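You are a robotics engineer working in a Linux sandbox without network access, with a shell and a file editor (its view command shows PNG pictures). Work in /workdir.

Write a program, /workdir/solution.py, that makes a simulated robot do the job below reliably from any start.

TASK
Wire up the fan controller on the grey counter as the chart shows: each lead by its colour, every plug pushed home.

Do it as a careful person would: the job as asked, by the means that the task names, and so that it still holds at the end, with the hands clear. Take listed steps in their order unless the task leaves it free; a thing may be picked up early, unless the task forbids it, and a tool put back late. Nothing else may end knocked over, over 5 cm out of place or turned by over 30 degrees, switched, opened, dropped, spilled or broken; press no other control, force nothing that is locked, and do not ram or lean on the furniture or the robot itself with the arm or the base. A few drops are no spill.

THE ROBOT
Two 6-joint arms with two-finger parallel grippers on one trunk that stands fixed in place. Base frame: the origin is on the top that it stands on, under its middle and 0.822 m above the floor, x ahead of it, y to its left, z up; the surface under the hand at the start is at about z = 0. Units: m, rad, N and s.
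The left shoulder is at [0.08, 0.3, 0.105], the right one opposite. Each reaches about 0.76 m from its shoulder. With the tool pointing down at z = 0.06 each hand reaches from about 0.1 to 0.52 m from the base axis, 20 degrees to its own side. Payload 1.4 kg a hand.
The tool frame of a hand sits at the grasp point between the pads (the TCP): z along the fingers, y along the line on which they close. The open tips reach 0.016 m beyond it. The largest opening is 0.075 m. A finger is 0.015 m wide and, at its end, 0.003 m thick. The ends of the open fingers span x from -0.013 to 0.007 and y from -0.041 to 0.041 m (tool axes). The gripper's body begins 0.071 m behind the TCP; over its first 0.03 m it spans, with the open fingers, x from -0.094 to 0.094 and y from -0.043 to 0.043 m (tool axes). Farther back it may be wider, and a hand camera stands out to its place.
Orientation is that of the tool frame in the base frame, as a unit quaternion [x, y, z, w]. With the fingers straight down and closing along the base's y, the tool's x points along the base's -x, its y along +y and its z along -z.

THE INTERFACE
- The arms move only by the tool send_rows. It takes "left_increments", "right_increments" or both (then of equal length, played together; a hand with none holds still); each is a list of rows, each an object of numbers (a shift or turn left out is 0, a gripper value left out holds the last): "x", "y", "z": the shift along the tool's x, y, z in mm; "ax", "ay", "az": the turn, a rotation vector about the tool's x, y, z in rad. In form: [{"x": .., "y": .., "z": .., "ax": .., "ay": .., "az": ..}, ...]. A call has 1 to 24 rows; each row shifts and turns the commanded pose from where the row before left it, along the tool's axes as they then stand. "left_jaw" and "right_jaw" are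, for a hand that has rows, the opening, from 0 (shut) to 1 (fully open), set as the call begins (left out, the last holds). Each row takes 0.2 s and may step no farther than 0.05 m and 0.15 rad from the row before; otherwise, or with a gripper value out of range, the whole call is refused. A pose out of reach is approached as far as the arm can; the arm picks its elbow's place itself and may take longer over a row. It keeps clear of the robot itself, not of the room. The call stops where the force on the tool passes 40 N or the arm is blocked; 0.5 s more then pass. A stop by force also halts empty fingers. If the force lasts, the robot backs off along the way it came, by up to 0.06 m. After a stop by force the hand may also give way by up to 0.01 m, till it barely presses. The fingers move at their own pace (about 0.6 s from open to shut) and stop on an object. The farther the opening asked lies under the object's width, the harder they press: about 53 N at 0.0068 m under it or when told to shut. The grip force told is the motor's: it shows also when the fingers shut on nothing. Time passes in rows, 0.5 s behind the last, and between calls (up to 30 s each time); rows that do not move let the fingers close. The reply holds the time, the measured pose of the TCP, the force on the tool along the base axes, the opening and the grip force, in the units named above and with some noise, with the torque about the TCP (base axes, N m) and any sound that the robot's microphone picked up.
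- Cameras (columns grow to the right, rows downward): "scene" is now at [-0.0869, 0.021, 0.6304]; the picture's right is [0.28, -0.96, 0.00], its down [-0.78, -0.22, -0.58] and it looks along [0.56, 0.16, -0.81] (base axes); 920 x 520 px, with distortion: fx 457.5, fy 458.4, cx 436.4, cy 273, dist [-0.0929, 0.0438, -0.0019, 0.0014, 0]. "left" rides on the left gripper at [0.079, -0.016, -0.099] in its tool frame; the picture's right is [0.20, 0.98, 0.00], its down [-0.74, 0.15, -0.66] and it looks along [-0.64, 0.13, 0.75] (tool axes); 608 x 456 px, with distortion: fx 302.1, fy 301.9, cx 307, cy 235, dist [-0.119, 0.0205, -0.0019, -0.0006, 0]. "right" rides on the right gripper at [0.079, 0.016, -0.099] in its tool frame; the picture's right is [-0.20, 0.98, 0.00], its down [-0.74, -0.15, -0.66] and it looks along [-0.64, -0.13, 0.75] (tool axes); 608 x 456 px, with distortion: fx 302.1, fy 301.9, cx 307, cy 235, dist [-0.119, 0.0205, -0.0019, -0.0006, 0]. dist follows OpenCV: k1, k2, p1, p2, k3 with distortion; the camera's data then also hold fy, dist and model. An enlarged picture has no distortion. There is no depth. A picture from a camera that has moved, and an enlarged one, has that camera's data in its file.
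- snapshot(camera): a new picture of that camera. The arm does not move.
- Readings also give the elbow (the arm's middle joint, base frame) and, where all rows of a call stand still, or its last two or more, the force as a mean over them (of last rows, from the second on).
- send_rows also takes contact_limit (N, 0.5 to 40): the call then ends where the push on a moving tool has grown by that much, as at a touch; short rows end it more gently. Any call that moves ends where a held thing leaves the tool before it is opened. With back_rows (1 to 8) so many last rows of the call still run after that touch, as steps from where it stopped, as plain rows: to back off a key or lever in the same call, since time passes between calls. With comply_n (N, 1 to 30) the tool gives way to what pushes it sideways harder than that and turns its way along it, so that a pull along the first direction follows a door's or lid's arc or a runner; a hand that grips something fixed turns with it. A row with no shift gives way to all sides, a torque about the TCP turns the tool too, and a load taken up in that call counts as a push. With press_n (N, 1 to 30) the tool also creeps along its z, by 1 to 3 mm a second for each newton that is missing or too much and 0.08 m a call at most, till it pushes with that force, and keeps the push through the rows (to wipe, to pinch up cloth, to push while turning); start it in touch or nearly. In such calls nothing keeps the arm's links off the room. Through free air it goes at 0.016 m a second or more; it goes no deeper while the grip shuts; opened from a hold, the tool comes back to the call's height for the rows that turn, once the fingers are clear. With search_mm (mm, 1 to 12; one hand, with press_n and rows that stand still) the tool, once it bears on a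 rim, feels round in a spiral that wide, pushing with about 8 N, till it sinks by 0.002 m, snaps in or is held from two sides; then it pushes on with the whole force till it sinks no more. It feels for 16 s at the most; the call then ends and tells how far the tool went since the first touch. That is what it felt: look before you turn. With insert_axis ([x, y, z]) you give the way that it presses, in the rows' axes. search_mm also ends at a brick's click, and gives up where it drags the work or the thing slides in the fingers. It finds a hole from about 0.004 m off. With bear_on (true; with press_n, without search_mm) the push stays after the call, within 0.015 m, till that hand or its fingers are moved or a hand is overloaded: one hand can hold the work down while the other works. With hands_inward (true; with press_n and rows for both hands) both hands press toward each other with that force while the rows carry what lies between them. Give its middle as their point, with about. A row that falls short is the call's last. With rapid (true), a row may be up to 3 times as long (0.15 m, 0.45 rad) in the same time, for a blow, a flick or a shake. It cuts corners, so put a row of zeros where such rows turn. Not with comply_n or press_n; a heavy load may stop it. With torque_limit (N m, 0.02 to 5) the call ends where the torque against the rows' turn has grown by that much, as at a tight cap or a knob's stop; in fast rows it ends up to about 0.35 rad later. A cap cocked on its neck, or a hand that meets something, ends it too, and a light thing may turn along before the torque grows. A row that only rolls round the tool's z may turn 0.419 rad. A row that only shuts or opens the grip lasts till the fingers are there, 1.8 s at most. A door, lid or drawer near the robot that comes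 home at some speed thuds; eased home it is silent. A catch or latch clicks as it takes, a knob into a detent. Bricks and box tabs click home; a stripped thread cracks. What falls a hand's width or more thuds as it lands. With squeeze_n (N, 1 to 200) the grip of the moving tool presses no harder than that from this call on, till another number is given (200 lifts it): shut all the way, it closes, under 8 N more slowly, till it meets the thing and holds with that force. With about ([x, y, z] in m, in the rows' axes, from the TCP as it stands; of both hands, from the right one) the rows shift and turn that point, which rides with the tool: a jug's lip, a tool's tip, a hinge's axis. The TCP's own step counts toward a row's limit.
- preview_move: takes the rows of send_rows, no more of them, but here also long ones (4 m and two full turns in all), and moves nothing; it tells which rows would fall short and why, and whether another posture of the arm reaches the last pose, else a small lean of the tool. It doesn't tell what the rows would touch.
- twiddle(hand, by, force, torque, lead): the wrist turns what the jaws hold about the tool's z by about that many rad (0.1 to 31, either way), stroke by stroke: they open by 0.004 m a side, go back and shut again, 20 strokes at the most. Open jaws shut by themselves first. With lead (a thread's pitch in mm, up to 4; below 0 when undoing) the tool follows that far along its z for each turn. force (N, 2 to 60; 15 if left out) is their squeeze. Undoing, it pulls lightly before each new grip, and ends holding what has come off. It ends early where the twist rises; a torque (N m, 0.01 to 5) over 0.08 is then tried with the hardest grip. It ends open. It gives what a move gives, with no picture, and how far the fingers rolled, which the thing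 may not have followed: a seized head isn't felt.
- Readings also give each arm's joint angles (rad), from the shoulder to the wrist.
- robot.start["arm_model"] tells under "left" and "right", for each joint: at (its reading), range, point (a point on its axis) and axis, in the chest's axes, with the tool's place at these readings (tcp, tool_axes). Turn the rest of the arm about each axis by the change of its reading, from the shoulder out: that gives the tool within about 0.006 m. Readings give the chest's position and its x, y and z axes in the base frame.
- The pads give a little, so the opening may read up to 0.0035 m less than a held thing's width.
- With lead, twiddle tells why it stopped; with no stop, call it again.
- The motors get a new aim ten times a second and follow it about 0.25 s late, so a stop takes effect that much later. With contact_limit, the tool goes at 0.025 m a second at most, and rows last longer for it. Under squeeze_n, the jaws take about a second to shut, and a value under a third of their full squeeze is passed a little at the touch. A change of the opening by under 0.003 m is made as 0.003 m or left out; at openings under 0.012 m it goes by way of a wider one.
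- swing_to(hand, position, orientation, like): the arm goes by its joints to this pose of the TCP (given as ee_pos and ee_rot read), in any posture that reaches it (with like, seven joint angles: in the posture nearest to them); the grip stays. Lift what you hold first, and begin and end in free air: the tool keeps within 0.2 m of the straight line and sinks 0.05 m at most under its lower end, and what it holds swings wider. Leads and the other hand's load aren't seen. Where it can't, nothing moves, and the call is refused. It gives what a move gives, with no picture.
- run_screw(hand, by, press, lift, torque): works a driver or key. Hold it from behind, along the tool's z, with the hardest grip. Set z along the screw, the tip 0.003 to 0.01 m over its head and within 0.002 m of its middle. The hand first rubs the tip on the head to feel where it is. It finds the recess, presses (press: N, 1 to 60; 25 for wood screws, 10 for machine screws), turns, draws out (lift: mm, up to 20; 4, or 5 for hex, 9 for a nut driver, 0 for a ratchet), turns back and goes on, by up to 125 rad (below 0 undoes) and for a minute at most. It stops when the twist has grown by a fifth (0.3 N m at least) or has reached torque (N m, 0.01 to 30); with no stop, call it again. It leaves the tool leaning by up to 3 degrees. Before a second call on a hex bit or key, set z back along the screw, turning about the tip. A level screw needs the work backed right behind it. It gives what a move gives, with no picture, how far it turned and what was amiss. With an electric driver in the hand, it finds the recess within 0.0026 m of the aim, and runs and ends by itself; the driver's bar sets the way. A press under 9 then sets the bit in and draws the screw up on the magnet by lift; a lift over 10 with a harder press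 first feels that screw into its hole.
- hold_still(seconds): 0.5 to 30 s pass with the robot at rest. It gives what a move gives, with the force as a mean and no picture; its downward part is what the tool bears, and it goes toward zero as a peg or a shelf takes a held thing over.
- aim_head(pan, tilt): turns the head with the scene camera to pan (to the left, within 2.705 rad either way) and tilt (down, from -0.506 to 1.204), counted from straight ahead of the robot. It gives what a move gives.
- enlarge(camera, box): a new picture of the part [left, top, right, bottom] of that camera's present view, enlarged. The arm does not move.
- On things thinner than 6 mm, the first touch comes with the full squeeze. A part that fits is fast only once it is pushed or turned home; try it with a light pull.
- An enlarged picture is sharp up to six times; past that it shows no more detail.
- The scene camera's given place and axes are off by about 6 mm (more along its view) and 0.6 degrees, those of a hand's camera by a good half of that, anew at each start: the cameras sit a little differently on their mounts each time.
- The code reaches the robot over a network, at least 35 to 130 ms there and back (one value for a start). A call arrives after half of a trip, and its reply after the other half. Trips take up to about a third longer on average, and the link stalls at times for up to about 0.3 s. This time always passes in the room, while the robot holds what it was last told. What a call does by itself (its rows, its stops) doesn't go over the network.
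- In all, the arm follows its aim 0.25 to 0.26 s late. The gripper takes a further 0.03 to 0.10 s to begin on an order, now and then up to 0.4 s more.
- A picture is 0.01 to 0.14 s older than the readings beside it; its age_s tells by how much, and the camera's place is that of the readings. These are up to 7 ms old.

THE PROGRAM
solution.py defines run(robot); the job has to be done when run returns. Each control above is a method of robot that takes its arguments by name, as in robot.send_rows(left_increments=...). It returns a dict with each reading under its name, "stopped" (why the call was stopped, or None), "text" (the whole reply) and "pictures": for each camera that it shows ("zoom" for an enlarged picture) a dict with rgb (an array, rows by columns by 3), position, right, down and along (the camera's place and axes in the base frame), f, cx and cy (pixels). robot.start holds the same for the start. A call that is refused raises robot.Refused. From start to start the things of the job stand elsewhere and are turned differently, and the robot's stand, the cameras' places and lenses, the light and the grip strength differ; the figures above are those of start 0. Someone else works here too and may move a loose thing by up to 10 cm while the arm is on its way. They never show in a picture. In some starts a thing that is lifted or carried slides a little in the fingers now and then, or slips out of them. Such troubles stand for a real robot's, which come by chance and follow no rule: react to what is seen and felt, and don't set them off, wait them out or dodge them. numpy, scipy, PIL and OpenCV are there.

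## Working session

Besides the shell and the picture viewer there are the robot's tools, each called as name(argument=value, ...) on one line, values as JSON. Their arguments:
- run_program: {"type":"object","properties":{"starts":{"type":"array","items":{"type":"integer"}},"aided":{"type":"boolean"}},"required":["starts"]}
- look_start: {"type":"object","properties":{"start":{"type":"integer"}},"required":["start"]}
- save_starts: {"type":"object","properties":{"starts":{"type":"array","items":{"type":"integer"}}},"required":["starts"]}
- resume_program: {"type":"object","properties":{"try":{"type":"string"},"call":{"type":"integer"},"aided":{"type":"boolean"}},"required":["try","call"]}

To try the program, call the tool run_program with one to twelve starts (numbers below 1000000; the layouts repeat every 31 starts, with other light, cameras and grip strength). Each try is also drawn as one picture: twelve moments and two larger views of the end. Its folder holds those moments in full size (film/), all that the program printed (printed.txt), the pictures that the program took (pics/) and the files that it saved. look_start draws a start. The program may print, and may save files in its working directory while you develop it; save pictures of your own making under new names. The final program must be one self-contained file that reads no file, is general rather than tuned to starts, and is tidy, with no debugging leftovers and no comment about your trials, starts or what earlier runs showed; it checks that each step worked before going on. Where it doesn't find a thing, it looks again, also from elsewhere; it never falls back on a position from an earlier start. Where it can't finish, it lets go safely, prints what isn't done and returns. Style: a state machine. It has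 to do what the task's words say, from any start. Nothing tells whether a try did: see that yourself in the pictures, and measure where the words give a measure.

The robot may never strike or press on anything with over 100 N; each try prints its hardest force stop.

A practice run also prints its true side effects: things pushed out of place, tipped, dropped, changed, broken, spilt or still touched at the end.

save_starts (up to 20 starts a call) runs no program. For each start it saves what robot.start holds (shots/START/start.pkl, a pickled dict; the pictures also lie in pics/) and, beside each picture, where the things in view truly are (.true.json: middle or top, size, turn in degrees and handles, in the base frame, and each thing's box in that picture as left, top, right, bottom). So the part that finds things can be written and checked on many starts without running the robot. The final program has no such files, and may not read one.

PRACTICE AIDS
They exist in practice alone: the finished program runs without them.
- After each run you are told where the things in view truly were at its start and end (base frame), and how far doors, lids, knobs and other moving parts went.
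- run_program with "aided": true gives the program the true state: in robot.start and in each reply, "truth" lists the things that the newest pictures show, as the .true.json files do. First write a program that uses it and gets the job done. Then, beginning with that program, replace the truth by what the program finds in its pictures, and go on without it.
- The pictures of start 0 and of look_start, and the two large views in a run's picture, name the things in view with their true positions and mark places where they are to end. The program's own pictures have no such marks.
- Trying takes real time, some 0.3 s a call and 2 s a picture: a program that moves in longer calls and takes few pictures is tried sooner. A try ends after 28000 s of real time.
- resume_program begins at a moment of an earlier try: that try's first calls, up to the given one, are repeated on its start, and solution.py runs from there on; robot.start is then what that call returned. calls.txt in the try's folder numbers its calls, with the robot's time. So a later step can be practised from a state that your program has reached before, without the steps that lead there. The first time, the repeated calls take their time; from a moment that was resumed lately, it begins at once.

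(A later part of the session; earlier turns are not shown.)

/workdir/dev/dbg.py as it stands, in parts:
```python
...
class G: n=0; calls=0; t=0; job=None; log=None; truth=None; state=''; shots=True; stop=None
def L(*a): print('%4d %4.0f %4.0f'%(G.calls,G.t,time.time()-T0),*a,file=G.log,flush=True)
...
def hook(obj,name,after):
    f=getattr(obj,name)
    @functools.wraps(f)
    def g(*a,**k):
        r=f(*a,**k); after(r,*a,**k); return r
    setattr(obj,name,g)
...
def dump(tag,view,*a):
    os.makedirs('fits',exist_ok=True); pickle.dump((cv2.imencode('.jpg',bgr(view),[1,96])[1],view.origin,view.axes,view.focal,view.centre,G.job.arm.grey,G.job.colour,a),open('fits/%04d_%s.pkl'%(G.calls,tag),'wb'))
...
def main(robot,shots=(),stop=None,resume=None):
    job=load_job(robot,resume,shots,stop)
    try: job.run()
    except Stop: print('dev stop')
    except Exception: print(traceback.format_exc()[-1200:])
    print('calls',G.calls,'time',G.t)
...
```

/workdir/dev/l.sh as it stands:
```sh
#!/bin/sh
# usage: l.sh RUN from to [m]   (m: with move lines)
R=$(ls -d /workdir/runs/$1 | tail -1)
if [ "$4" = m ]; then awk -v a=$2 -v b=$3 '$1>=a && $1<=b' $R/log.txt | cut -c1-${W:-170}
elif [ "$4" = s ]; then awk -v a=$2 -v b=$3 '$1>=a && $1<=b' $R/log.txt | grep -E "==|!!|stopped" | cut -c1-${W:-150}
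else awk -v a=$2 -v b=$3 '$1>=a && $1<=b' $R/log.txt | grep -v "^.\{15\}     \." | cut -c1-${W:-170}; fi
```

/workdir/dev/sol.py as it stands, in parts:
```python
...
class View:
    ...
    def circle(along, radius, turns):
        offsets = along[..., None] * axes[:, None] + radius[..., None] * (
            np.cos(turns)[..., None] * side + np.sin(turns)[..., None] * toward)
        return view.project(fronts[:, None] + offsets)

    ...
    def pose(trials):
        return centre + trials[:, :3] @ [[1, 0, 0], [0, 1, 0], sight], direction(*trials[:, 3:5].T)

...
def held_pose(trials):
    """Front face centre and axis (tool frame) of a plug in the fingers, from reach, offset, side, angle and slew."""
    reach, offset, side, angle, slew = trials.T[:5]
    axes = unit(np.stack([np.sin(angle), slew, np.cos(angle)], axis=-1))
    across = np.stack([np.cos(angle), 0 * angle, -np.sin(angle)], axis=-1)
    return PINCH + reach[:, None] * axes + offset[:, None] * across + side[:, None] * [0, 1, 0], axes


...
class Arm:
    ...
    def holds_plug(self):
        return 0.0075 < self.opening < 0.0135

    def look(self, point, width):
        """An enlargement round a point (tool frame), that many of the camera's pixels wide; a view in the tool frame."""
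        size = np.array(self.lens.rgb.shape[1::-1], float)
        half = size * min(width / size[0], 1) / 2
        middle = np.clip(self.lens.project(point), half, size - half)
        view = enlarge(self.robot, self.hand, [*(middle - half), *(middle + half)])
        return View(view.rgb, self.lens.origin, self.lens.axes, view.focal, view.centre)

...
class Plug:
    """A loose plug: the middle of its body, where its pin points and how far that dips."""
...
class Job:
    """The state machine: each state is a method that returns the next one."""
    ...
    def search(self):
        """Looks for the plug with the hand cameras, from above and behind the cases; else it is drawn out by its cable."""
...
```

View /workdir/view/m0.png

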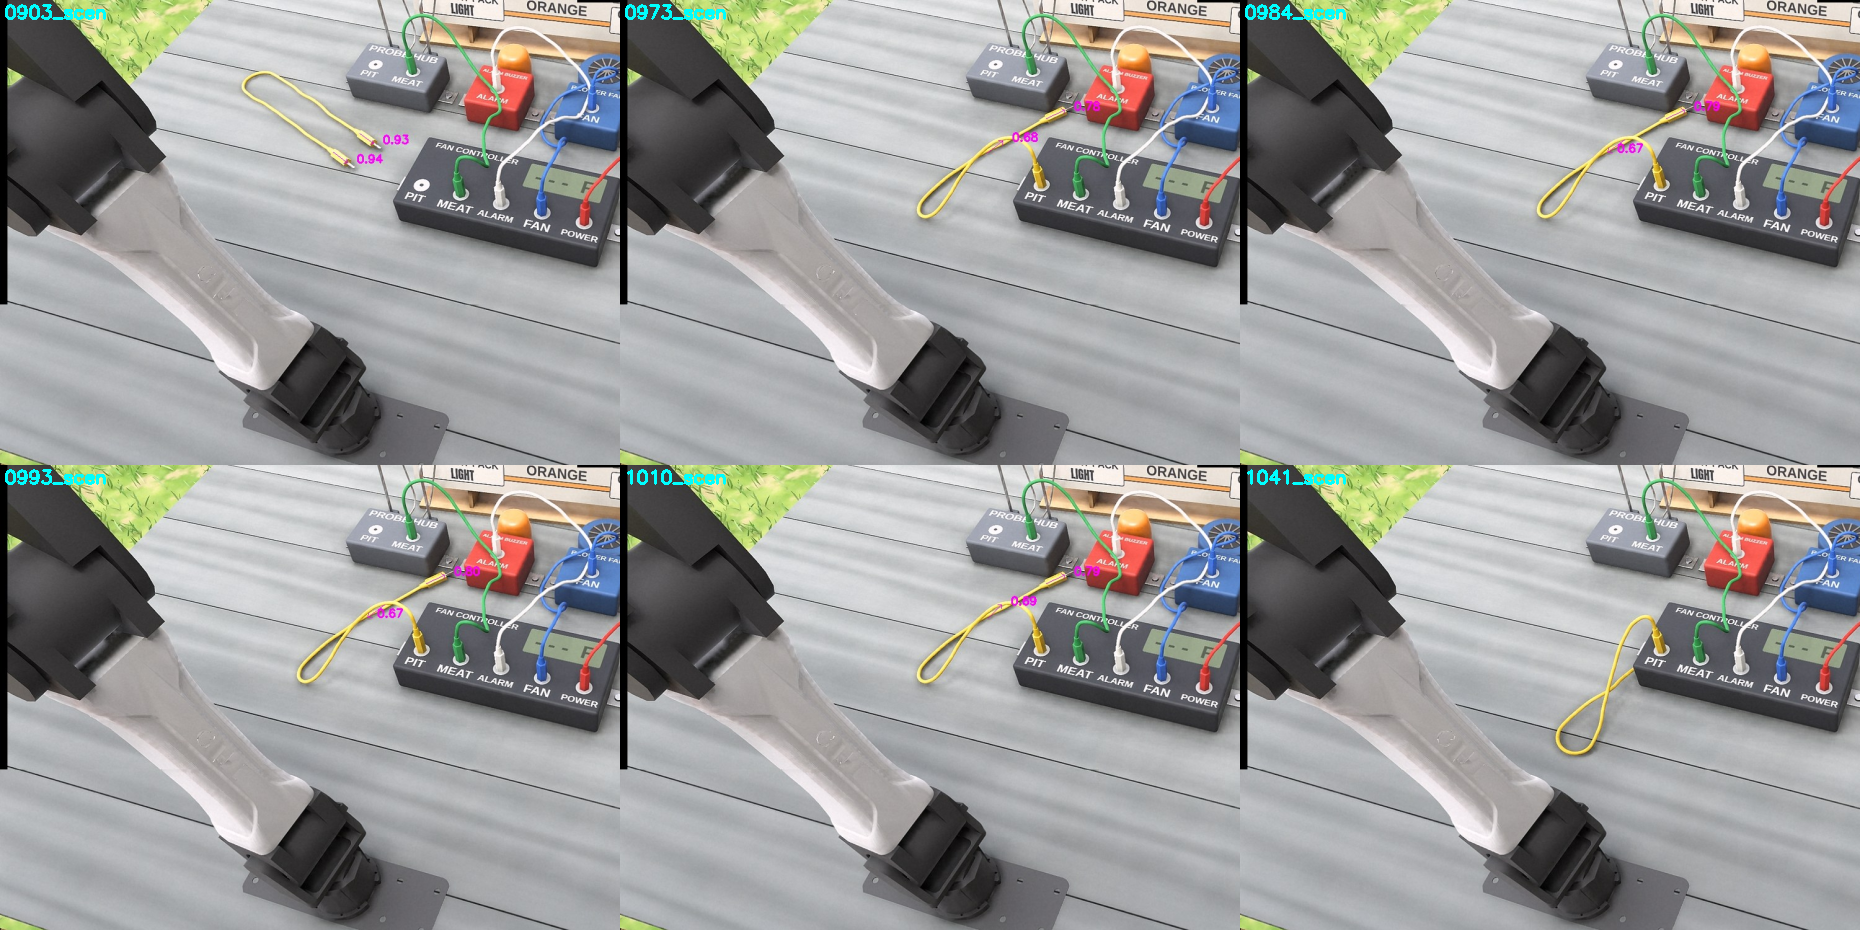

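```bash
cd /workdir; cat dev/m.sh; cat dev/swingpics.py; cat dev/resume.txt; grep -n "RESULT 4 green 97" runs/056_start1/log.txt; sh dev/m.sh 056_start1 826 856
```

```text
#!/bin/sh
W=170 sh /workdir/dev/l.sh $1 $2 $3 m | sed -E 's/^ *([0-9]+) +[0-9]+ +[0-9]+ +/\1 /; s/\[.stops so far[^N]*N.,?\]?//; s/ +/ /g; s/\. send_ //; s/\[ /[/g; s/squeeze_n/sq/; s/left_|right_//; s/ w 1[01]\.[0-9] *$//; s/out of reach, approached as far as the arm can//' | cut -c1-${W:-120}
import sys,os; sys.path.insert(0,'/workdir/dev')
import dbg,sol,numpy as np
def after(r,arm,*a,**k):
    if dbg.G.state=='swing':
        j=dbg.G.job; dbg.L('  pivot',dbg.mm(arm.where(j.held.pivot)),'told',dbg.mm(arm.told[0]+arm.told[1]@j.held.pivot),'tilt %.1f'%np.degrees(np.arcsin(-arm.axes[2,0])),arm.force)
        dbg.save(dbg.bgr(arm.look(sol.PINCH+[0,0,0.005],150)),'sh')
dbg.hook(sol.Arm,'play',after)
R=eval(open('/workdir/dev/resume.txt').read())
def run(robot): dbg.main(robot,shots=(),resume=R,stop=lambda j,n:n in('stand','survey','recover'))
('053_start4',48)
996: 855 1155  930 RESULT 4 green 97.0 17.0 22.0 0.0 LOST
826 l 1 p [445.7 228.3 23.8] F [0.1 0. 1.4] w 20.0 
827 l 1 p [444.7 228.4 20.5] F [-0.6 0.9 0.1] w 20.0 
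828 l 1 p [444.8 229. 17.4] F [0.1 -0.7 -0.1] w 20.0 
829 l 1 p [444.5 228.3 15.6] F [2.5 1.8 9.6] w 19.9 
830 seen (1.0, [441, 219, 7], -107, 0) rise 7 moved [-1.3 -1.1 0.5]
831 l 4 {'sq': 200, 'jaw': 0.0} p [447.5 227.2 15.4] F [0.9 1.6 7.2]
832 l 5 p [444.8 226.1 48.9] F [0.8 0.8 -0.5]
833 held 1.01 [22.5 0.3 0.5] [95.9 0.2 -25.5]
833 == stand green controller MEAT left
834 l 15 p [418.2 215.3 100.7] F [1.6 -0.7 0.5]
835 l 4 p [412.6 212.1 80.7] F [0.6 0.7 0.9]
836 l 1 p [411.9 212.2 77.9] F [0.3 -0.1 0.7]
837 l 1 p [412.4 212.5 74.8] F [-0.2 -0.8 0.2]
838 l 1 p [413. 212. 73.6] F [-2.5 0.6 6.3]
839 l 2 p [414.6 211.3 81.4] F [0.7 0. -0.5]
840 held 0.88 [22.2 0. 0.4] [97.2 0.1 -26.1]
840 held 0.88 [22.2 -0. 0.5] [97.1 0.1 -26.1]
841 l 5 p [444.7 211.9 85.7] F [-2. 1.2 -0.8]
842 l 8 p [446.6 212.8 46.3] F [0. -0.1 0.3]
842 == swing green controller MEAT left
843 l 3 p [445.4 211.3 45. ] F [5.2 0.4 -0.2]
844 l 3 p [444.5 210.6 48.3] F [6.6 0.4 -1.4]
845 l 2 p [444.9 210.9 47.8] F [1.4 0.3 0.2]
846 l 4 {'sq': 5, 'jaw': 0.0} p [445.2 211.5 47.6] F [1.5 0. 0.4]
847 l 4 p [447.8 210. 55.1] F [2.7 0.3 -2.1]
847 lead [30. -12.9]
848 l 6 p [428.3 210.6 54.6] F [0.1 -0.2 1.8]
848 lead [21.4 -7.1]
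849 l 5 p [426.7 211.2 61.7] F [-1.4 -0.4 -0.5]
849 lead [14.2 -4.5]
850 l 4 p [430.2 210.9 66. ] F [-2. 0. -0.8]
850 lead [13.1 -4.2]
851 l 2 p [430.2 210.9 68.3] F [-2.2 1. -1.1]
851 lead [13.1 -5.2]
852 l 4 {'sq': 200, 'jaw': 0.0} p [429.8 210.8 68.4] F [-0.9 0.3 -0.2]
853 l 1 p [442.6 210.9 67.6] F [-3. 0.5 0.2]
854 l 4 p [441.8 210.4 102. ] F [-1.4 0.1 -0.3]
855 held 0.34 [15.8 -4.9 0.8] [5.5 0.6 27.2]
855 held 0.39 [17. -5.4 1.2] [-12.3 0.9 19.6]
855 !! Setback the plug is not properly in the fingers
855 RESULT 4 green 97.0 17.0 22.0 0.0 LOST
855 == recover green controller MEAT left
856 l 4 {'sq': 200, 'jaw': 0.0} p [440.6 210.9 102.6] F [-1.6 -0.2 -0.1]
```

```bash
cd /workdir; cat /tmp/q10.py; sed -n 975,996p runs/056_start1/log.txt | cut -c1-200 | head -8; grep -h -B1 "LOST" runs/056_start*/log.txt | grep Setback | cut -c17- | sort | uniq -c
```

```text
import sys,pickle,glob,re; sys.path.insert(0,'/workdir/dev')
import sol,numpy as np
out=[]
for run in sys.argv[1:]:
    R='/workdir/runs/%s'%run
    mv={}; ld={}
    for l in open(R+'/log.txt'):
        m=re.search(r'^ *(\d+) .* \. send_ .* p \[(.*?)\] F \[(.*?)\]',l)
        if m: mv[int(m[1])]=(np.array(m[2].split(),float),np.array(m[3].split(),float),l)
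        m=re.search(r'^ *(\d+) .* lead \[(.*?)\]',l)
        if m: ld[int(m[1])]=np.array(m[2].split(),float)
    ds=[pickle.load(open(f,'rb')) for f in sorted(glob.glob(R+'/st/[0-9]*.pkl'),key=lambda f:int(f.split('/')[-1][:-4]))]
    for d,e in zip(ds,ds[1:]):
        if d['state']=='swing':
            j=d['job']; top,inw,first,last=j['fixture']; h=e['job']['held']; lost=h.pose[3]==j['held'].pose[3]
            ks=[k for k in sorted(mv) if d['calls']<k<=e['calls']]
            i=[k for k in ks if "'squeeze_n': 2," in mv[k][2]][0]
            ks=[k for k in ks if k>=i]
            P=np.array([mv[k][0]@inw for k in ks]); F=np.array([mv[k][1]@inw for k in ks])
            gone=[n for n,k in enumerate(ks) if 'left the tool' in mv[k][2]]
            out.append((lost,'%2s:%4d %s%s %3d %2d>%s lead %s F %s %d/%d>%d/%d'%(run[9:],d['calls'],j['colour'][:3],d['hand'][0],np.degrees(j['held'].angle),round(np.degrees(last)),'L%s'%gone if lost else '%+3d'%round(np.degrees(h.angle-last)),' '.join('%2.0f'%ld[k][0] for k in ks if k in ld),' '.join('%2.0f'%-v for v in F[2:6]),*(j['held'].pose[:2]*1000).round(),*(h.pose[:2]*1000).round())))
print('\n'.join(o[1] for o in sorted(out,key=lambda o:o[0])))
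 842 1139  916 == swing green controller MEAT left
 843 1140  917      . send_ l 3  p [445.4 211.3  45. ] F [ 5.2  0.4 -0.2] w 10.3 
 844 1142  918      . send_ l 3  p [444.5 210.6  48.3] F [ 6.6  0.4 -1.4] w 10.3 
 845 1142  918      . send_ l 2  p [444.9 210.9  47.8] F [1.4 0.3 0.2] w 10.3 
 846 1144  919      . send_ l 4 {'squeeze_n': 5, 'left_jaw': 0.0} p [445.2 211.5  47.6] F [1.5 0.  0.4] w 10.9 
 847 1145  920      . send_ l 4  p [447.8 210.   55.1] F [ 2.7  0.3 -2.1] w 10.9 
 847 1145  920   lead [ 30.  -12.9]
 848 1147  922      . send_ l 6  p [428.3 210.6  54.6] F [ 0.1 -0.2  1.8] w 10.8 
     35 ! Setback the plug has left the fingers
      3 ! Setback the plug is not properly in the fingers
```

```bash
cd /workdir; cat > /tmp/q17.py <<'E'
import sys,glob,re,numpy as np
rows=[]
for f in sorted(glob.glob('/workdir/runs/056_start*/log.txt')):
    cur=None
    for l in open(f):
        if '== swing' in l: cur=dict(mv=[],lead=[],n=int(l.split()[0]),run=f.split('/')[-2][9:])
        elif cur is not None:
            m=re.search(r'send_ .* p \[(.*?)\] F \[(.*?)\] w ([\d.]+)',l)
            if m: cur['mv'].append((np.array(m[1].split(),float),np.array(m[2].split(),float),float(m[3]),l))
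            m=re.search(r' lead \[(.*?)\]',l)
            if m: cur['lead'].append(np.array(m[1].split(),float))
            if 'RESULT' in l:
                p=l.split('RESULT')[1].split(); cur['v']=int(p[0]); cur['p']=p; cur['lost']=p[6]=='LOST'; rows.append(cur); cur=None
def line(r):
    i=[k for k,m in enumerate(r['mv']) if 'squeeze_n' in m[3]][0]
    mv=r['mv'][i:i+7]
    return '%2s:%4d v%d %-3s %3s>%s %s/%s n%d w0 %.1f w %s lead %s F %s'%(r['run'],r['n'],r['v'],r['p'][1][:3],r['p'][2][:-2],'L ' if r['lost'] else r['p'][6][:-2],r['p'][4][:-2],r['p'][5][:-2],i-1,r['mv'][0][2],' '.join('%4.1f'%m[2] for m in mv),' '.join('%2.0f'%x[0] for x in r['lead']),' '.join('%.0f'%np.linalg.norm(m[1][:2]) for m in mv[1:6]))
if __name__=='__main__':
    for r in rows:
        if r['lost']: print(line(r))
    print()
    for r in [r for r in rows if not r['lost'] and r['v']==4][:16]: print(line(r))
E
python /tmp/q17.py
```

```text
 1: 213 v3 gre  70>L  21/-5 n2 w0 10.0 w 10.9 10.9 10.9 10.9 10.9 10.9 10.0 lead -7 -9 -9 -8 -9 F 1 2 2 2 2
 1: 324 v0 gre  95>L  21/-0 n2 w0 10.0 w 10.8 10.9 11.0  0.0  0.0  0.0  0.0 lead -0  2 -10 -9 -9 F 2 1 1 2 2
 1: 842 v4 gre  97>L  22/0 n2 w0 10.3 w 10.9 10.9 10.8 10.8 10.8 10.8 10.1 lead 30 21 14 13 13 F 3 0 1 2 2
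 1: 904 v0 gre 108>L  22/0 n2 w0 10.0 w 10.9 10.9 11.0  0.0  0.0  0.0  0.0 lead 26 31 19 20 20 F 1 2 0 1 2
 1: 957 v1 blu  69>L  19/-10 n4 w0 9.8 w 10.4 10.6 10.6  9.8  0.0  0.0  0.0 lead  6  9  9 -0  1 F 2 2 0 1 2
 1:1265 v1 red  87>L  20/0 n4 w0 10.0 w 10.8 10.9 11.0 10.8 10.7  0.0  0.0 lead  6 11  8  6 -5 F 4 4 1 2 2
 1:1411 v2 gre  87>L  18/-2 n2 w0 10.6 w 11.5 11.6 10.9  0.0  0.0  0.0  0.0 lead  2  1 -6 -5 -4 F 1 1 1 1 2
 1:1491 v3 blu  86>L  21/-1 n4 w0 10.1 w 10.8 10.9 11.0  0.0  0.0  0.0  0.0 lead  2  7  3  5 19 F 2 2 1 3 2
 1:2030 v3 blu 101>L  21/0 n3 w0 10.0 w 12.6 14.2 14.5 15.8  0.0  0.0  0.0 lead -9  0 13 -1 11 F 7 3 4 1 1
10:1166 v0 yel  71>L  21/-5 n3 w0 10.0 w 10.7 11.0 11.0 11.0 11.0  8.8  0.0 lead 14 14 15 17  9 F 2 3 1 2 2
10:1213 v1 red  66>L  21/-3 n3 w0 10.5 w 11.5 11.5 11.5 11.2 10.7 10.7  1.0 lead  6 11 14  8  6 F 2 2 3 2 1
10:1809 v3 red  65>L  21/-4 n4 w0 10.3 w 13.0 13.0 13.0 12.3  3.2  3.2  3.2 lead  0  2  2 -3 -4 F 2 1 1 1 1
11:  47 v0 red  70>L  19/-4 n3 w0 10.6 w 11.6 11.6 11.6 11.6  0.0  0.0  0.0 lead  7  8 11 -0  1 F 1 3 2 2 3
11: 871 v2 gre  72>L  20/-9 n2 w0 10.0 w 10.6 10.6 10.6 10.6  0.0  0.0  0.0 lead 19 24 24 22 24 F 2 3 3 3 2
11:1525 v2 gre  69>L  23/-5 n4 w0 10.0 w 10.6 10.8 10.8 10.8  0.0  0.0  0.0 lead 12 18 21  8  8 F 1 3 4 0 2
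11:1917 v2 red  58>L  21/-10 n2 w0 10.0 w 10.6 10.6 10.8  0.0  0.0  0.0  0.0 lead  2  4 -2 -1 -1 F 1 1 1 2 2
13:1014 v3 yel  56>L  21/-12 n5 w0 9.8 w 10.6 10.7 10.7  0.0  0.0  0.0  0.0 lead 12 14  8 10 10 F 1 1 1 1 0
13:1059 v4 yel  66>L  23/-9 n5 w0 9.9 w 10.6 10.6 10.7 10.9 10.9  0.0  0.0 lead  6  8  8  9 -0 F 2 2 2 2 0
18:  55 v0 red  81>L  20/-3 n4 w0 10.5 w 11.3 11.3 11.7 11.3  0.0  0.0  0.0 lead  4  5  8 -3 -1 F 1 2 1 1 2
18: 433 v1 blu  65>L  18/-9 n3 w0 10.5 w 10.9 11.3 11.3 10.9 10.9 10.1  0.0 lead  8  9 12 10  6 F 1 3 3 3 1
18:1853 v0 red  58>L  21/-1 n2 w0 10.5 w 11.3 11.3 11.3 11.3 11.3  0.0  0.0 lead  0  5  6  6 -6 F 2 2 4 3 1
 4: 502 v2 blu  68>L  19/-6 n5 w0 10.3 w 11.2 10.9 10.9 10.9  0.0  0.0  0.0 lead  8  9 13  7  5 F 2 2 2 2 2
 4: 551 v3 yel  96>L  20/-1 n5 w0 10.6 w 11.5 11.5 11.5 10.9 10.9 10.9  0.0 lead  8 10  6  7  9 F 2 2 1 2 2
 4: 812 v2 red  66>L  21/-4 n3 w0 10.6 w 11.5 11.5 11.5 11.5  0.0  0.0  0.0 lead  2  6  9 10 10 F 1 2 2 0 2
 4:1689 v4 blu  91>L  19/-1 n4 w0 10.5 w 11.2 11.2 10.9 10.9 10.9  0.0  0.0 lead  6  6  7  9 -2 F 2 1 3 3 2
 4:1930 v2 red  67>L  19/-10 n3 w0 9.9 w 10.8 10.8 10.9 10.9  4.6  0.0  0.0 lead  4  8 11  4  7 F 1 2 3 2 1
 7:  47 v0 red  57>L  21/-5 n3 w0 10.6 w 11.5 11.5 11.5 11.5 11.5  0.0  0.0 lead  3  7  8 10 -0 F 1 1 2 3 1
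 7: 519 v3 blu  81>L  19/-3 n4 w0 10.1 w 10.8 10.8 11.0  0.0  0.0  0.0  0.0 lead  8 13  7  9  9 F 2 1 3 2 1
 7:1066 v4 yel  89>L  20/-2 n2 w0 10.6 w 11.5 11.5 11.3 11.0 11.0  0.0  0.0 lead -2  2  2  3 -9 F 0 1 1 1 1
 7:1918 v3 red  70>L  22/-5 n2 w0 10.3 w 11.3 11.3 10.8 10.8 11.0  0.0  0.0 lead  4  2  2  3 -0 F 1 1 0 1 1
 9: 342 v0 gre  57>L  22/-9 n4 w0 9.9 w 10.7 10.9 10.9 10.7  0.0  0.0  0.0 lead  9 11 13  5  5 F 2 2 3 0 1
 9:1054 v2 blu  70>L  18/-8 n2 w0 10.0 w 11.1 11.1 10.9 10.9 10.9 10.9 10.0 lead 25 18 13 10 11 F 3 0 1 1 2
 9:1113 v3 blu  84>L  24/-3 n3 w0 10.5 w 11.2 11.2  0.0  0.0  0.0  0.0  0.0 lead  5 -2 -1 -0 -1 F 1 2 1 2 1
 9:1162 v4 blu  89>L  25/-3 n2 w0 9.9 w 10.5 10.5 10.7 10.9  0.0  0.0  0.0 lead  3 12 20 -6  0 F 1 2 4 1 4
 9:1424 v4 red  90>L  21/-1 n3 w0 10.2 w 10.9 10.9 10.9 10.7  0.0  0.0  0.0 lead  1 10  3 -8  0 F 1 2 1 1 3
 9:1532 v0 gre  91>L  19/-3 n2 w0 10.0 w 10.9 10.9 10.9  9.9  0.0  0.0  0.0 lead 24 33 22  7  8 F 1 4 2 2 1
 9:1575 v1 gre  73>L  20/-3 n2 w0 10.2 w 10.9 10.9 10.9 11.1  0.0  0.0  0.0 lead  6 15 19 -2 -1 F 0 2 3 1 1
 9:1684 v3 blu  71>L  19/-4 n2 w0 10.5 w 11.6 11.6 11.1 11.1 11.1  0.0  0.0 lead  2 -2 -0  0 -5 F 2 1 2 2 2

 1: 270 v4 gre  62>16 23/-6 n3 w0 10.0 w 10.7 10.9 11.0 10.9 10.9 10.9 10.0 lead  9  8  8  8  8 F 1 2 1 2 2
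 1: 535 v4 yel  57>17 22/-6 n4 w0 10.6 w 11.3 11.4 11.0 11.0 11.0 11.0 10.0 lead 12 11 11 12 13 F 2 1 1 1 2
 1:1151 v4 yel  63>18 21/-7 n4 w0 10.0 w 10.8 10.9 11.0 10.9 10.9 10.9 10.0 lead  9  9  9  8  8 F 2 2 2 1 2
 1:1632 v4 yel  98>20 22/-2 n2 w0 9.8 w 10.6 10.6 10.8 10.9 10.9 10.9 10.0 lead  8 18 12  5  2 F 2 4 0 0 1
10: 408 v4 blu  62>15 23/-4 n4 w0 10.0 w 10.5 10.5 10.7 10.7 11.0 11.0 10.0 lead  9 10 10 12 10 F 3 2 2 2 2
10: 702 v4 red  79>25 22/-5 n4 w0 9.7 w 10.7 10.7 11.0 10.7 10.7 10.7  9.7 lead  5 10 11 12 12 F 3 3 3 3 3
10:1040 v4 blu  52>26 23/-4 n3 w0 10.0 w 10.7 10.7 11.0 11.0 11.0 11.0 10.0 lead 12 16 18 18 18 F 2 2 2 3 3
10:1439 v4 gre  91>23 22/-3 n4 w0 10.3 w 10.7 11.0 11.2 11.0 11.0 11.0 10.0 lead 13 10 10 11 12 F 4 2 1 2 2
10:1856 v4 red  85>24 23/1 n4 w0 10.5 w 11.5 11.5 11.5 11.0 11.0 11.0 10.0 lead  2  8  4  1 -0 F 2 3 2 1 1
10:2192 v4 blu  45>25 21/-2 n3 w0 10.5 w 11.2 11.2 11.2 11.2 11.0 11.0 10.0 lead  1  5  9  4  2 F 1 2 2 1 1
11: 261 v4 gre  57>24 21/-6 n3 w0 10.0 w 10.8 10.8 11.0 11.0 10.8 10.8 10.0 lead 15 18 19 20 21 F 2 4 3 3 3
11: 580 v4 yel  75>30 19/-3 n4 w0 10.0 w 10.8 10.8 11.0 10.8 10.8 10.8 10.0 lead  7  6  7  9 10 F 0 0 1 1 1
11:1010 v4 blu  43>21 21/-2 n4 w0 10.0 w 10.8 10.8 10.8 10.8 10.8 11.0 10.0 lead  9 14 16 17 16 F 2 3 4 5 4
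11:1339 v4 red  42>25 21/-3 n3 w0 10.0 w 10.8 10.8 10.8 10.8 10.8 10.8 10.0 lead  1  4  6  8  8 F 2 1 2 2 1
11:1667 v4 blu  62>24 24/-11 n3 w0 9.8 w 10.4 10.4 10.6 10.6 10.6 10.6  9.8 lead  2  2  2  3  3 F 2 1 1 1 1
11:2027 v4 red  46>26 25/-2 n2 w0 9.8 w 10.4 10.4 10.4 10.4 10.6 10.6 10.0 lead  3  7 11 10  9 F 1 1 1 3 1
```

```bash
cd /workdir; grep -n "def held_pose" -A14 dev/parts/20_vision.py; cat > /tmp/q18.py <<'E'
import sys; sys.path.insert(0,'/tmp'); sys.path.insert(0,'/workdir/dev')
from q17 import *
import sol,cv2
def rear(a,r,o):
    f,ax=sol.held_pose(np.array([[r/1000,o/1000,0,np.radians(a),0,0]])); p=(f[0]-0.028*ax[0])*1000; return p[[0,2]]
def dist(p): return min(16.4-p[1], 0.714*(p[0]+3.3)-0.70*(p[1]-16.4))
im=np.full((800,1000,3),255,np.uint8); U=lambda p:(int(600+p[0]*35),int(100+p[1]*35))
P=[(7,0),(7.2,15.2),(4.5,16),(-3.3,16.4),(-13.4,6.1)]
for a,b in zip(P,P[1:]): cv2.line(im,U(a),U(b),(0,0,0),2)
D=[]
for r in rows:
    p=r['p']; a=float(p[2]); q=rear(a,float(p[4]),float(p[5]))+np.random.uniform(-.3,.3,2); D.append((dist(q),a,r['lost'],r['v'] in(1,4),q[0],q[1],r['mv'][0][2]))
    if not r['lost']: cv2.line(im,U(q),U(rear(*map(float,p[6:9]))),(200,200,200),1)
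    cv2.circle(im,U(q),6 if a<75 else 9,(0,0,255) if r['lost'] else (0,160,0),-1 if r['v'] in(1,4) else 2)
cv2.imwrite('/workdir/view/m0.png',im); D=np.array(D,float)
for lo,hi in ((-9,1),(1,2),(2,3),(3,4),(4,5),(5,12)):
    m=(D[:,0]>lo)&(D[:,0]<=hi); print(lo,hi,*['%s %d/%d'%(n,D[m&k,2].sum(),(m&k).sum()) for n,k in(('<65',D[:,1]<65),('65-80',(D[:,1]>=65)&(D[:,1]<80)),('80+',D[:,1]>=80),('g2',D[:,3]==0),('g5',D[:,3]==1))])
for n,k in (('flat',D[:,6]<10.25),('corner',D[:,6]>=10.25)): print(n,D[k,2].sum(),k.sum())
E
python /tmp/q18.py
```

```text
351:def held_pose(trials):
352-    """Front face centre and axis (tool frame) of a plug in the fingers, from reach, offset, side, angle and slew."""
353-    reach, offset, side, angle, slew = trials.T[:5]
354-    axes = unit(np.stack([np.sin(angle), slew, np.cos(angle)], axis=-1))
355-    across = np.stack([np.cos(angle), 0 * angle, -np.sin(angle)], axis=-1)
356-    return PINCH + reach[:, None] * axes + offset[:, None] * across + side[:, None] * [0, 1, 0], axes
357-
358-
359-def foreshortened(view, pose, turns):
360-    """Poses of a held plug that are turned toward or away from the camera, with its front edge the same in the picture."""
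361-    front, axis = held_pose(pose[None])
362-    toward = facing_frame(view, front, axis)[1]
363-    cos, sin = np.cos(turns)[:, None], np.sin(turns)[:, None]
364-    axes = cos * axis + sin * toward
365-    x, y, z = (front + RADIUS * (toward - cos * toward + sin * axis) - PINCH).T
-9 1 <65 4/80 65-80 16/42 80+ 7/22 g2 21/85 g5 6/59
1 2 <65 0/15 65-80 1/8 80+ 8/13 g2 5/23 g5 4/13
2 3 <65 0/11 65-80 0/5 80+ 1/5 g2 0/12 g5 1/9
3 4 <65 0/8 65-80 0/4 80+ 0/1 g2 0/7 g5 0/6
4 5 <65 1/6 65-80 0/3 80+ 0/1 g2 1/7 g5 0/3
5 12 <65 0/8 65-80 0/0 80+ 0/2 g2 0/7 g5 0/3
flat 21.0 157
corner 17.0 77
```

View /workdir/view/m0.png

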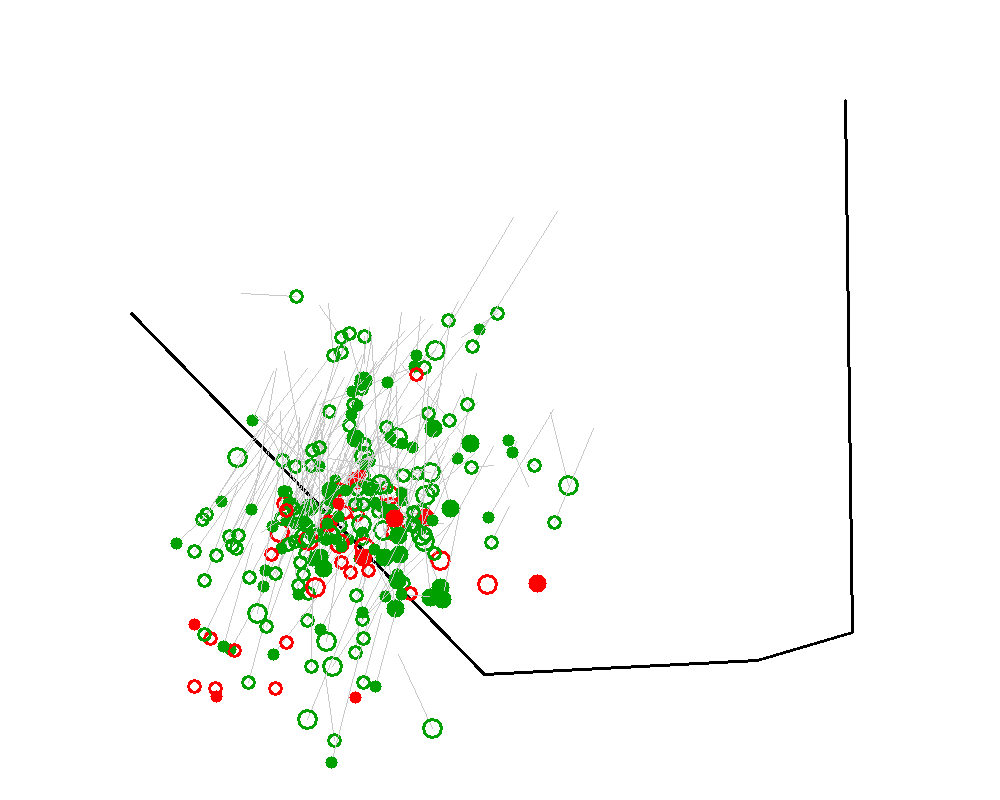

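```bash
cd /workdir; cat dev/dbg.py; cat dev/full.py
```

```text
"""dev-only tracing: wraps sol's functions, writes log.txt and overlay jpgs into the run folder."""
import time; T0=time.time()
import sys,os,pickle,functools,traceback; sys.path.insert(0,'/workdir/dev')
import numpy as np, cv2, sol
from sol import *
np.set_printoptions(precision=1,suppress=True,linewidth=200)
class G: n=0; calls=0; t=0; job=None; log=None; truth=None; state=''; shots=True; stop=None
def L(*a): print('%4d %4.0f %4.0f'%(G.calls,G.t,time.time()-T0),*a,file=G.log,flush=True)
def mm(v): return np.round(np.asarray(v)*1000,1)
def bgr(V): return np.ascontiguousarray(np.clip(V.rgb,0,255)[:,:,::-1].astype(np.uint8))
def save(im,tag):
    G.n+=1; os.makedirs('dbg',exist_ok=True); cv2.imwrite('dbg/%04d_%s.jpg'%(G.calls,tag),im,[1,88])
def ln(im,a,b,c=(255,0,255)): cv2.line(im,tuple((a*16).astype(int)),tuple((b*16).astype(int)),c,1,cv2.LINE_AA,4)
class Proxy:
    def __init__(s,r): s._r=r; s.start=r.start; s.Refused=r.Refused
    def __getattr__(s,k):
        f=getattr(s._r,k)
        def g(**a):
            rep=f(**a); G.calls+=1; G.t=rep.get('time',G.t)
            if 'truth' in rep: G.truth=rep['truth']
            if k in('send_rows','swing_to'):
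                h=a.get('hand') or ('left' if 'left_increments' in a else 'right')
                ex=[l[:150] for l in rep['text'].split('\n') if not l.startswith(('stops so far','left_','right_','chest','head pan','time','left joints','right joints'))]
                o={x:(round(v,3) if isinstance(v,float) else v) for x,v in a.items() if not x.endswith('ments') and x not in('hand','position','orientation','like')}
                L('     .',k[:5],h[0],len(a.get(h+'_increments',[])),o or '','p',mm(rep[h+'_ee_pos']),'F',np.array(rep[h+'_wrist_force']),'w',mm(rep[h+'_gripper_width']),ex or '')
            return rep
        return g
def hook(obj,name,after):
    f=getattr(obj,name)
    @functools.wraps(f)
    def g(*a,**k):
        r=f(*a,**k); after(r,*a,**k); return r
    setattr(obj,name,g)
def desc(p): return (round(float(p.score),2),mm(p.centre).round().astype(int).tolist(),int(np.degrees(p.heading)),int(np.degrees(p.dip)))
def arrow(im,view,p):
    u=view.project([p.centre-p.axis*BODY/2,p.centre+p.axis*BODY/2]).astype(int); cv2.arrowedLine(im,tuple(u[0]),tuple(u[1]),(255,0,255),1,tipLength=0.2); cv2.putText(im,'%.2f'%p.score,tuple(u[1]+[15,0]),0,0.6,(255,0,255),2)
def a_loose(r,c,colour,view,*a,**k):
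    im=bgr(view)
    for p in r[:4]: arrow(im,view,p)
    L('  plugs',colour,[desc(p) for p in r[:3]]); save(im,'scene')
def a_fit(r,view,mask,colour,*a,**k):
    if G.state in('survey','search'): return
    dump('loose',view,a,r); p=Plug(*r); im=bgr(view); arrow(im,view,p); L('  seen',desc(p),'rise %d'%np.degrees(np.arcsin(r[1][2])),'moved',mm(r[0]-a[0])); save(im,'find')
def dump(tag,view,*a):
    os.makedirs('fits',exist_ok=True); pickle.dump((cv2.imencode('.jpg',bgr(view),[1,96])[1],view.origin,view.axes,view.focal,view.centre,G.job.arm.grey,G.job.colour,a),open('fits/%04d_%s.pkl'%(G.calls,tag),'wb'))
def a_held(r,view,mask,colour,*a,**k):
    dump('held',view,a,r); p,s=r[:2]; im=bgr(view); fr,ax=held_pose(p[None])
    A,B=[c[0] for c in ridge_points(view,*held_pose(p[None]),p[5:],(0,BODY))]
    for a,b in [*zip(A,B),*zip(A,A[1:]),*zip(B,B[1:])]: ln(im,a,b)
    cv2.circle(im,tuple(view.project(fr[0]+ax[0]*PIN_LENGTH[colour]).astype(int)),2,(0,255,0),-1)
    L('  held %.2f'%s,mm(p[:3]),np.degrees([*p[3:5],wrap(6*p[5])/6])); G.im=im; G.imcall=G.calls; save(im,'held')
def a_ring(r,view,guess,*a,**k):
    dump('ring',view,(guess,*a[:2]),r); c,n,s=r[:3]; im=G.im if G.imcall==G.calls else bgr(view); j=G.job
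    for u in view.project(ring_points(c[None],n[None,:2]/n[2],a[0]))[0]: cv2.circle(im,tuple((u*16).astype(int)),14,(0,0,255),-1,cv2.LINE_AA,4)
    R=turn_between(n,UP); L('  ring %.2f'%s,'moved',mm(R@(c-j.arm.place)+j.arm.place-guess),'to_hole',mm(R@(c-j.arm.place-j.axes@j.held.tip)),'plug',np.degrees(-(R@j.axes@j.held.axis)[:2])); save(im,'held')
def a_sock(r,j,*a,**k):
    if G.state in('enter','push'): L('  sunk',mm(j.sunk),'F %.1f'%j.stroke.force,'travel',mm(j.stroke.travel),'snap'*j.stroke.snapped)
hook(Job,'sight_socket',a_sock)
def a_cable(r,view,mask,middle,reach):
    if G.state!='tug': return
    im=bgr(view)
    for c,a in r: ln(im,*view.project([c-0.005*a,c+0.005*a]))
    cv2.circle(im,tuple(view.project(middle).astype(int)),5,(0,255,0),1); L('  cable',[mm(c-middle).round().tolist()[:2] for c,a in r[:4]]); save(im,'find')
hook(sol,'find_cable',a_cable)
def a_steer(r,arm,point,*a,**k):
    if G.state=='swing': L('  lead',mm((arm.told[0]+arm.told[1]@point-arm.where(point))@np.column_stack([G.job.fixture[1],UP])))
hook(Arm,'steer',a_steer)
def a_cal(r,views): L('  camera',mm(r[0]),round(r[1],2))
def a_panel(r,view): L('  panel',mm(r[0]),np.degrees(r[1]).round(1),round(r[2],2))
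hook(Counter,'loose_plugs',a_loose); hook(sol,'fit_loose_plug',a_fit); hook(sol,'fit_held_plug',a_held); hook(sol,'fit_ring',a_ring); hook(sol,'fit_hand_camera',a_cal); hook(sol,'fit_panel',a_panel)
class Stop(Exception): pass
def state(name):
    f=getattr(Job,name)
    @functools.wraps(f)
    def g(s):
        G.job=s; G.state=name
        if s.counter.origin is not None:
            snap(s,name)
            if G.stop and G.stop(s,name): raise Stop()
        L('==',name,s.colour,s.socket,s.arm.hand if s.arm else '',*(['at',mm(s.plan.plug.centre).round(),'cost %.2f tilt %d roll %d flip %d'%(s.plan.cost+4.8,np.degrees(s.plan.grip.tilt),np.degrees(s.plan.grip.roll),s.plan.grip.flipped),(mm(s.plan.rest.centre),int(np.degrees(s.plan.rest.heading))) if s.plan.rest else ''] if name in('pick','tug') else []))
        try: r=f(s)
        except Exception as e:
            L('!!',type(e).__name__,e); raise
        finally:
            if G.shots and name in G.shots: save(bgr(View.of(s.robot.snapshot(camera='scene')['pictures']['scene'])),'after_'+name)
        return r
    setattr(Job,name,g)
for n in 'prepare survey pick lay_down carry back_off stand swing aim enter withdraw push release recover finish tug inspect nudge reseat search'.split():
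    if hasattr(Job,n): state(n)
def snap(s,name):
    os.makedirs('st',exist_ok=True); c=s.counter
    if getattr(G,'viewid',None)!=id(c.view) and c.view is not None:
        G.viewid=id(c.view); G.viewfile=os.path.abspath('st/view%d.pkl'%G.calls); v=c.view
        pickle.dump(((cv2.imencode('.jpg',bgr(v),[1,95])[1],v.origin,v.axes,v.focal,v.centre),{k:(np.packbits(v),v.shape) for k,v in c.fixed_colours.items()}),open(G.viewfile,'wb'))
    def lite(v): return View(np.zeros(v.rgb.shape[:2]+(0,),np.uint8),v.origin,v.axes,v.focal,v.centre) if isinstance(v,View) else v
    pickle.dump(dict(calls=G.calls,state=name,hand=s.arm.hand if s.arm else None,view=getattr(G,'viewfile',None),arms={h:{k:lite(v) for k,v in vars(a).items() if k!='robot'} for h,a in s.arms.items()},
        counter={k:lite(v) for k,v in vars(c).items() if k not in('robot','view','maps','fixed_colours')},
        job={k:v for k,v in vars(s).items() if k not in('arms','robot','counter','arm','stroke') and not callable(v)},stroke=s.stroke and {k:v for k,v in vars(s.stroke).items() if k!='arm'}),open('st/%d.pkl'%G.calls,'wb'))
def load_job(robot,resume=None,shots=(),stop=None):
    G.log=open('log.txt','w'); G.shots=shots; G.stop=stop; job=Job.__new__(Job); robot=Proxy(robot)
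    if resume:
        run,n=resume; import glob; d=pickle.load(open(glob.glob('/workdir/runs/%s/st/%d.pkl'%(run,n))[0],'rb')); G.calls=d['calls']
        robot.start=dict(robot.start); robot.start['pictures']=pickle.load(open('/workdir/shots/0/start.pkl','rb'))['pictures']
    job.__init__(robot); G.job=job
    if resume:
        for h,a in job.arms.items(): vars(a).update(d['arms'][h])
        vars(job.counter).update(d['counter']); vars(job).update(d['job']); job.arm=job.arms.get(d.get('hand'))
        if d.get('stroke'): job.stroke=Stroke.__new__(Stroke); vars(job.stroke).update(d['stroke'],arm=job.arm)
        if d.get('view'):
            (j,*cam),fixed=pickle.load(open(d['view'],'rb')); job.counter.view=View(cv2.imdecode(j,1)[:,:,::-1].astype(np.float32),*cam)
        else: fixed=d.get('fixed',{})
        job.counter.fixed_colours={k:np.unpackbits(v)[:s[0]*s[1]].reshape(s)>0 for k,(v,s) in fixed.items()}
        job.prepare=getattr(job,d.get('state','survey'))
    return job
def main(robot,shots=(),stop=None,resume=None):
    job=load_job(robot,resume,shots,stop)
    try: job.run()
    except Stop: print('dev stop')
    except Exception: print(traceback.format_exc()[-1200:])
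    print('calls',G.calls,'time',G.t)
def shot(job,tag,point=None,width=200):
    if point is None: V=View.of(job.robot.snapshot(camera='scene')['pictures']['scene'])
    else:
        u=job.counter.lens.project(point); V=enlarge(job.robot,'scene',[u[0]-width/2,u[1]-width*.375,u[0]+width/2,u[1]+width*.375])
    save(bgr(V),tag)
import sys; sys.path.insert(0,'/workdir/dev')
import dbg,sol
def run(robot): dbg.main(robot,shots=('release',),stop=lambda j,n:sum(j.attempts.values())>=45 and n=='survey')
```

```bash
cd /workdir; cat > dev/swingtest.py <<'E'
import sys,time; sys.path.insert(0,'/workdir/dev')
import dbg,sol,numpy as np
VAR=[(5,.0215,0),(12,.0215,0),(25,.0215,0),(5,.017,0),(12,.017,0),(8,.0215,1)]
sol.WALL_SLIDE,sol.LAST_LEAN=.003,.26
class S: n=int(time.time())%6; k=0; stage=0
def setv():
    sol.LIGHT_GRIP,sol.REACH,_=VAR[S.n%6]; sol.Plug.pinch=sol.REACH-sol.BODY/2
setv()
sw=sol.Job.swing
def swing(j):
    v=S.n%6; h=j.held; two=VAR[v][2] and h.angle>np.radians(66) and not S.stage
    if two: j.fixture=(*j.fixture[:3],h.angle-np.radians(35))
    last=j.fixture[3]; head=(v+S.stage,j.colour,*np.degrees([h.angle,last]).round(),*(h.pose[:2]*1000).round())
    try: r=sw(j)
    except sol.Setback as e: dbg.L('RESULT',*head,'LOST'); S.n+=1; S.k+=1; S.stage=0; setv(); raise
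    dbg.L('RESULT',*head,np.degrees(j.held.angle).round(),*(j.held.pose[:2]*1000).round(1))
    if two and j.held.angle>np.radians(42): S.stage=1; return j.stand
    S.n+=1; S.k+=1; S.stage=0; setv()
    return j.recover
sol.Job.swing=swing
def step(r,arm,*a,**k):
    if dbg.G.state=='swing' and arm.holds_plug(): dbg.dump('step',arm.look(sol.PINCH+[0.006,0,0.006],180),(dbg.G.job.held.pose,),None)
dbg.hook(sol.Arm,'steer',step)
sol.Job.carry=lambda j:j.recover
sg=sol.Job.seating_grips
sol.Job.seating_grips=lambda j:{k:c for k,c in sg(j).items() if k[1]>1.3 and k[0]=='left'}
sv=sol.Job.survey
W=list(sol.WIRING); W=[W[0],W[3],W[1],W[4]]
def survey(j):
    S.stage=0; j.failures.clear(); k=sum(j.attempts.values())//3%4; sol.WIRING=[W[k]]
    c=W[k][0]; tot=sum(j.attempts.values()); j.attempts=dict.fromkeys(j.attempts,0); j.attempts['orange']=tot
    r=sv(j); return j.survey if r==j.search else r
sol.Job.survey=survey
def run(robot):
    import io,contextlib
    with contextlib.redirect_stdout(io.StringIO()): dbg.main(robot,shots=(),stop=lambda j,n:n=='survey' and (S.k>=24 or sum(j.attempts.values())>44))
E
cp dev/swingtest.py solution.py
```

```text
(no output)
```

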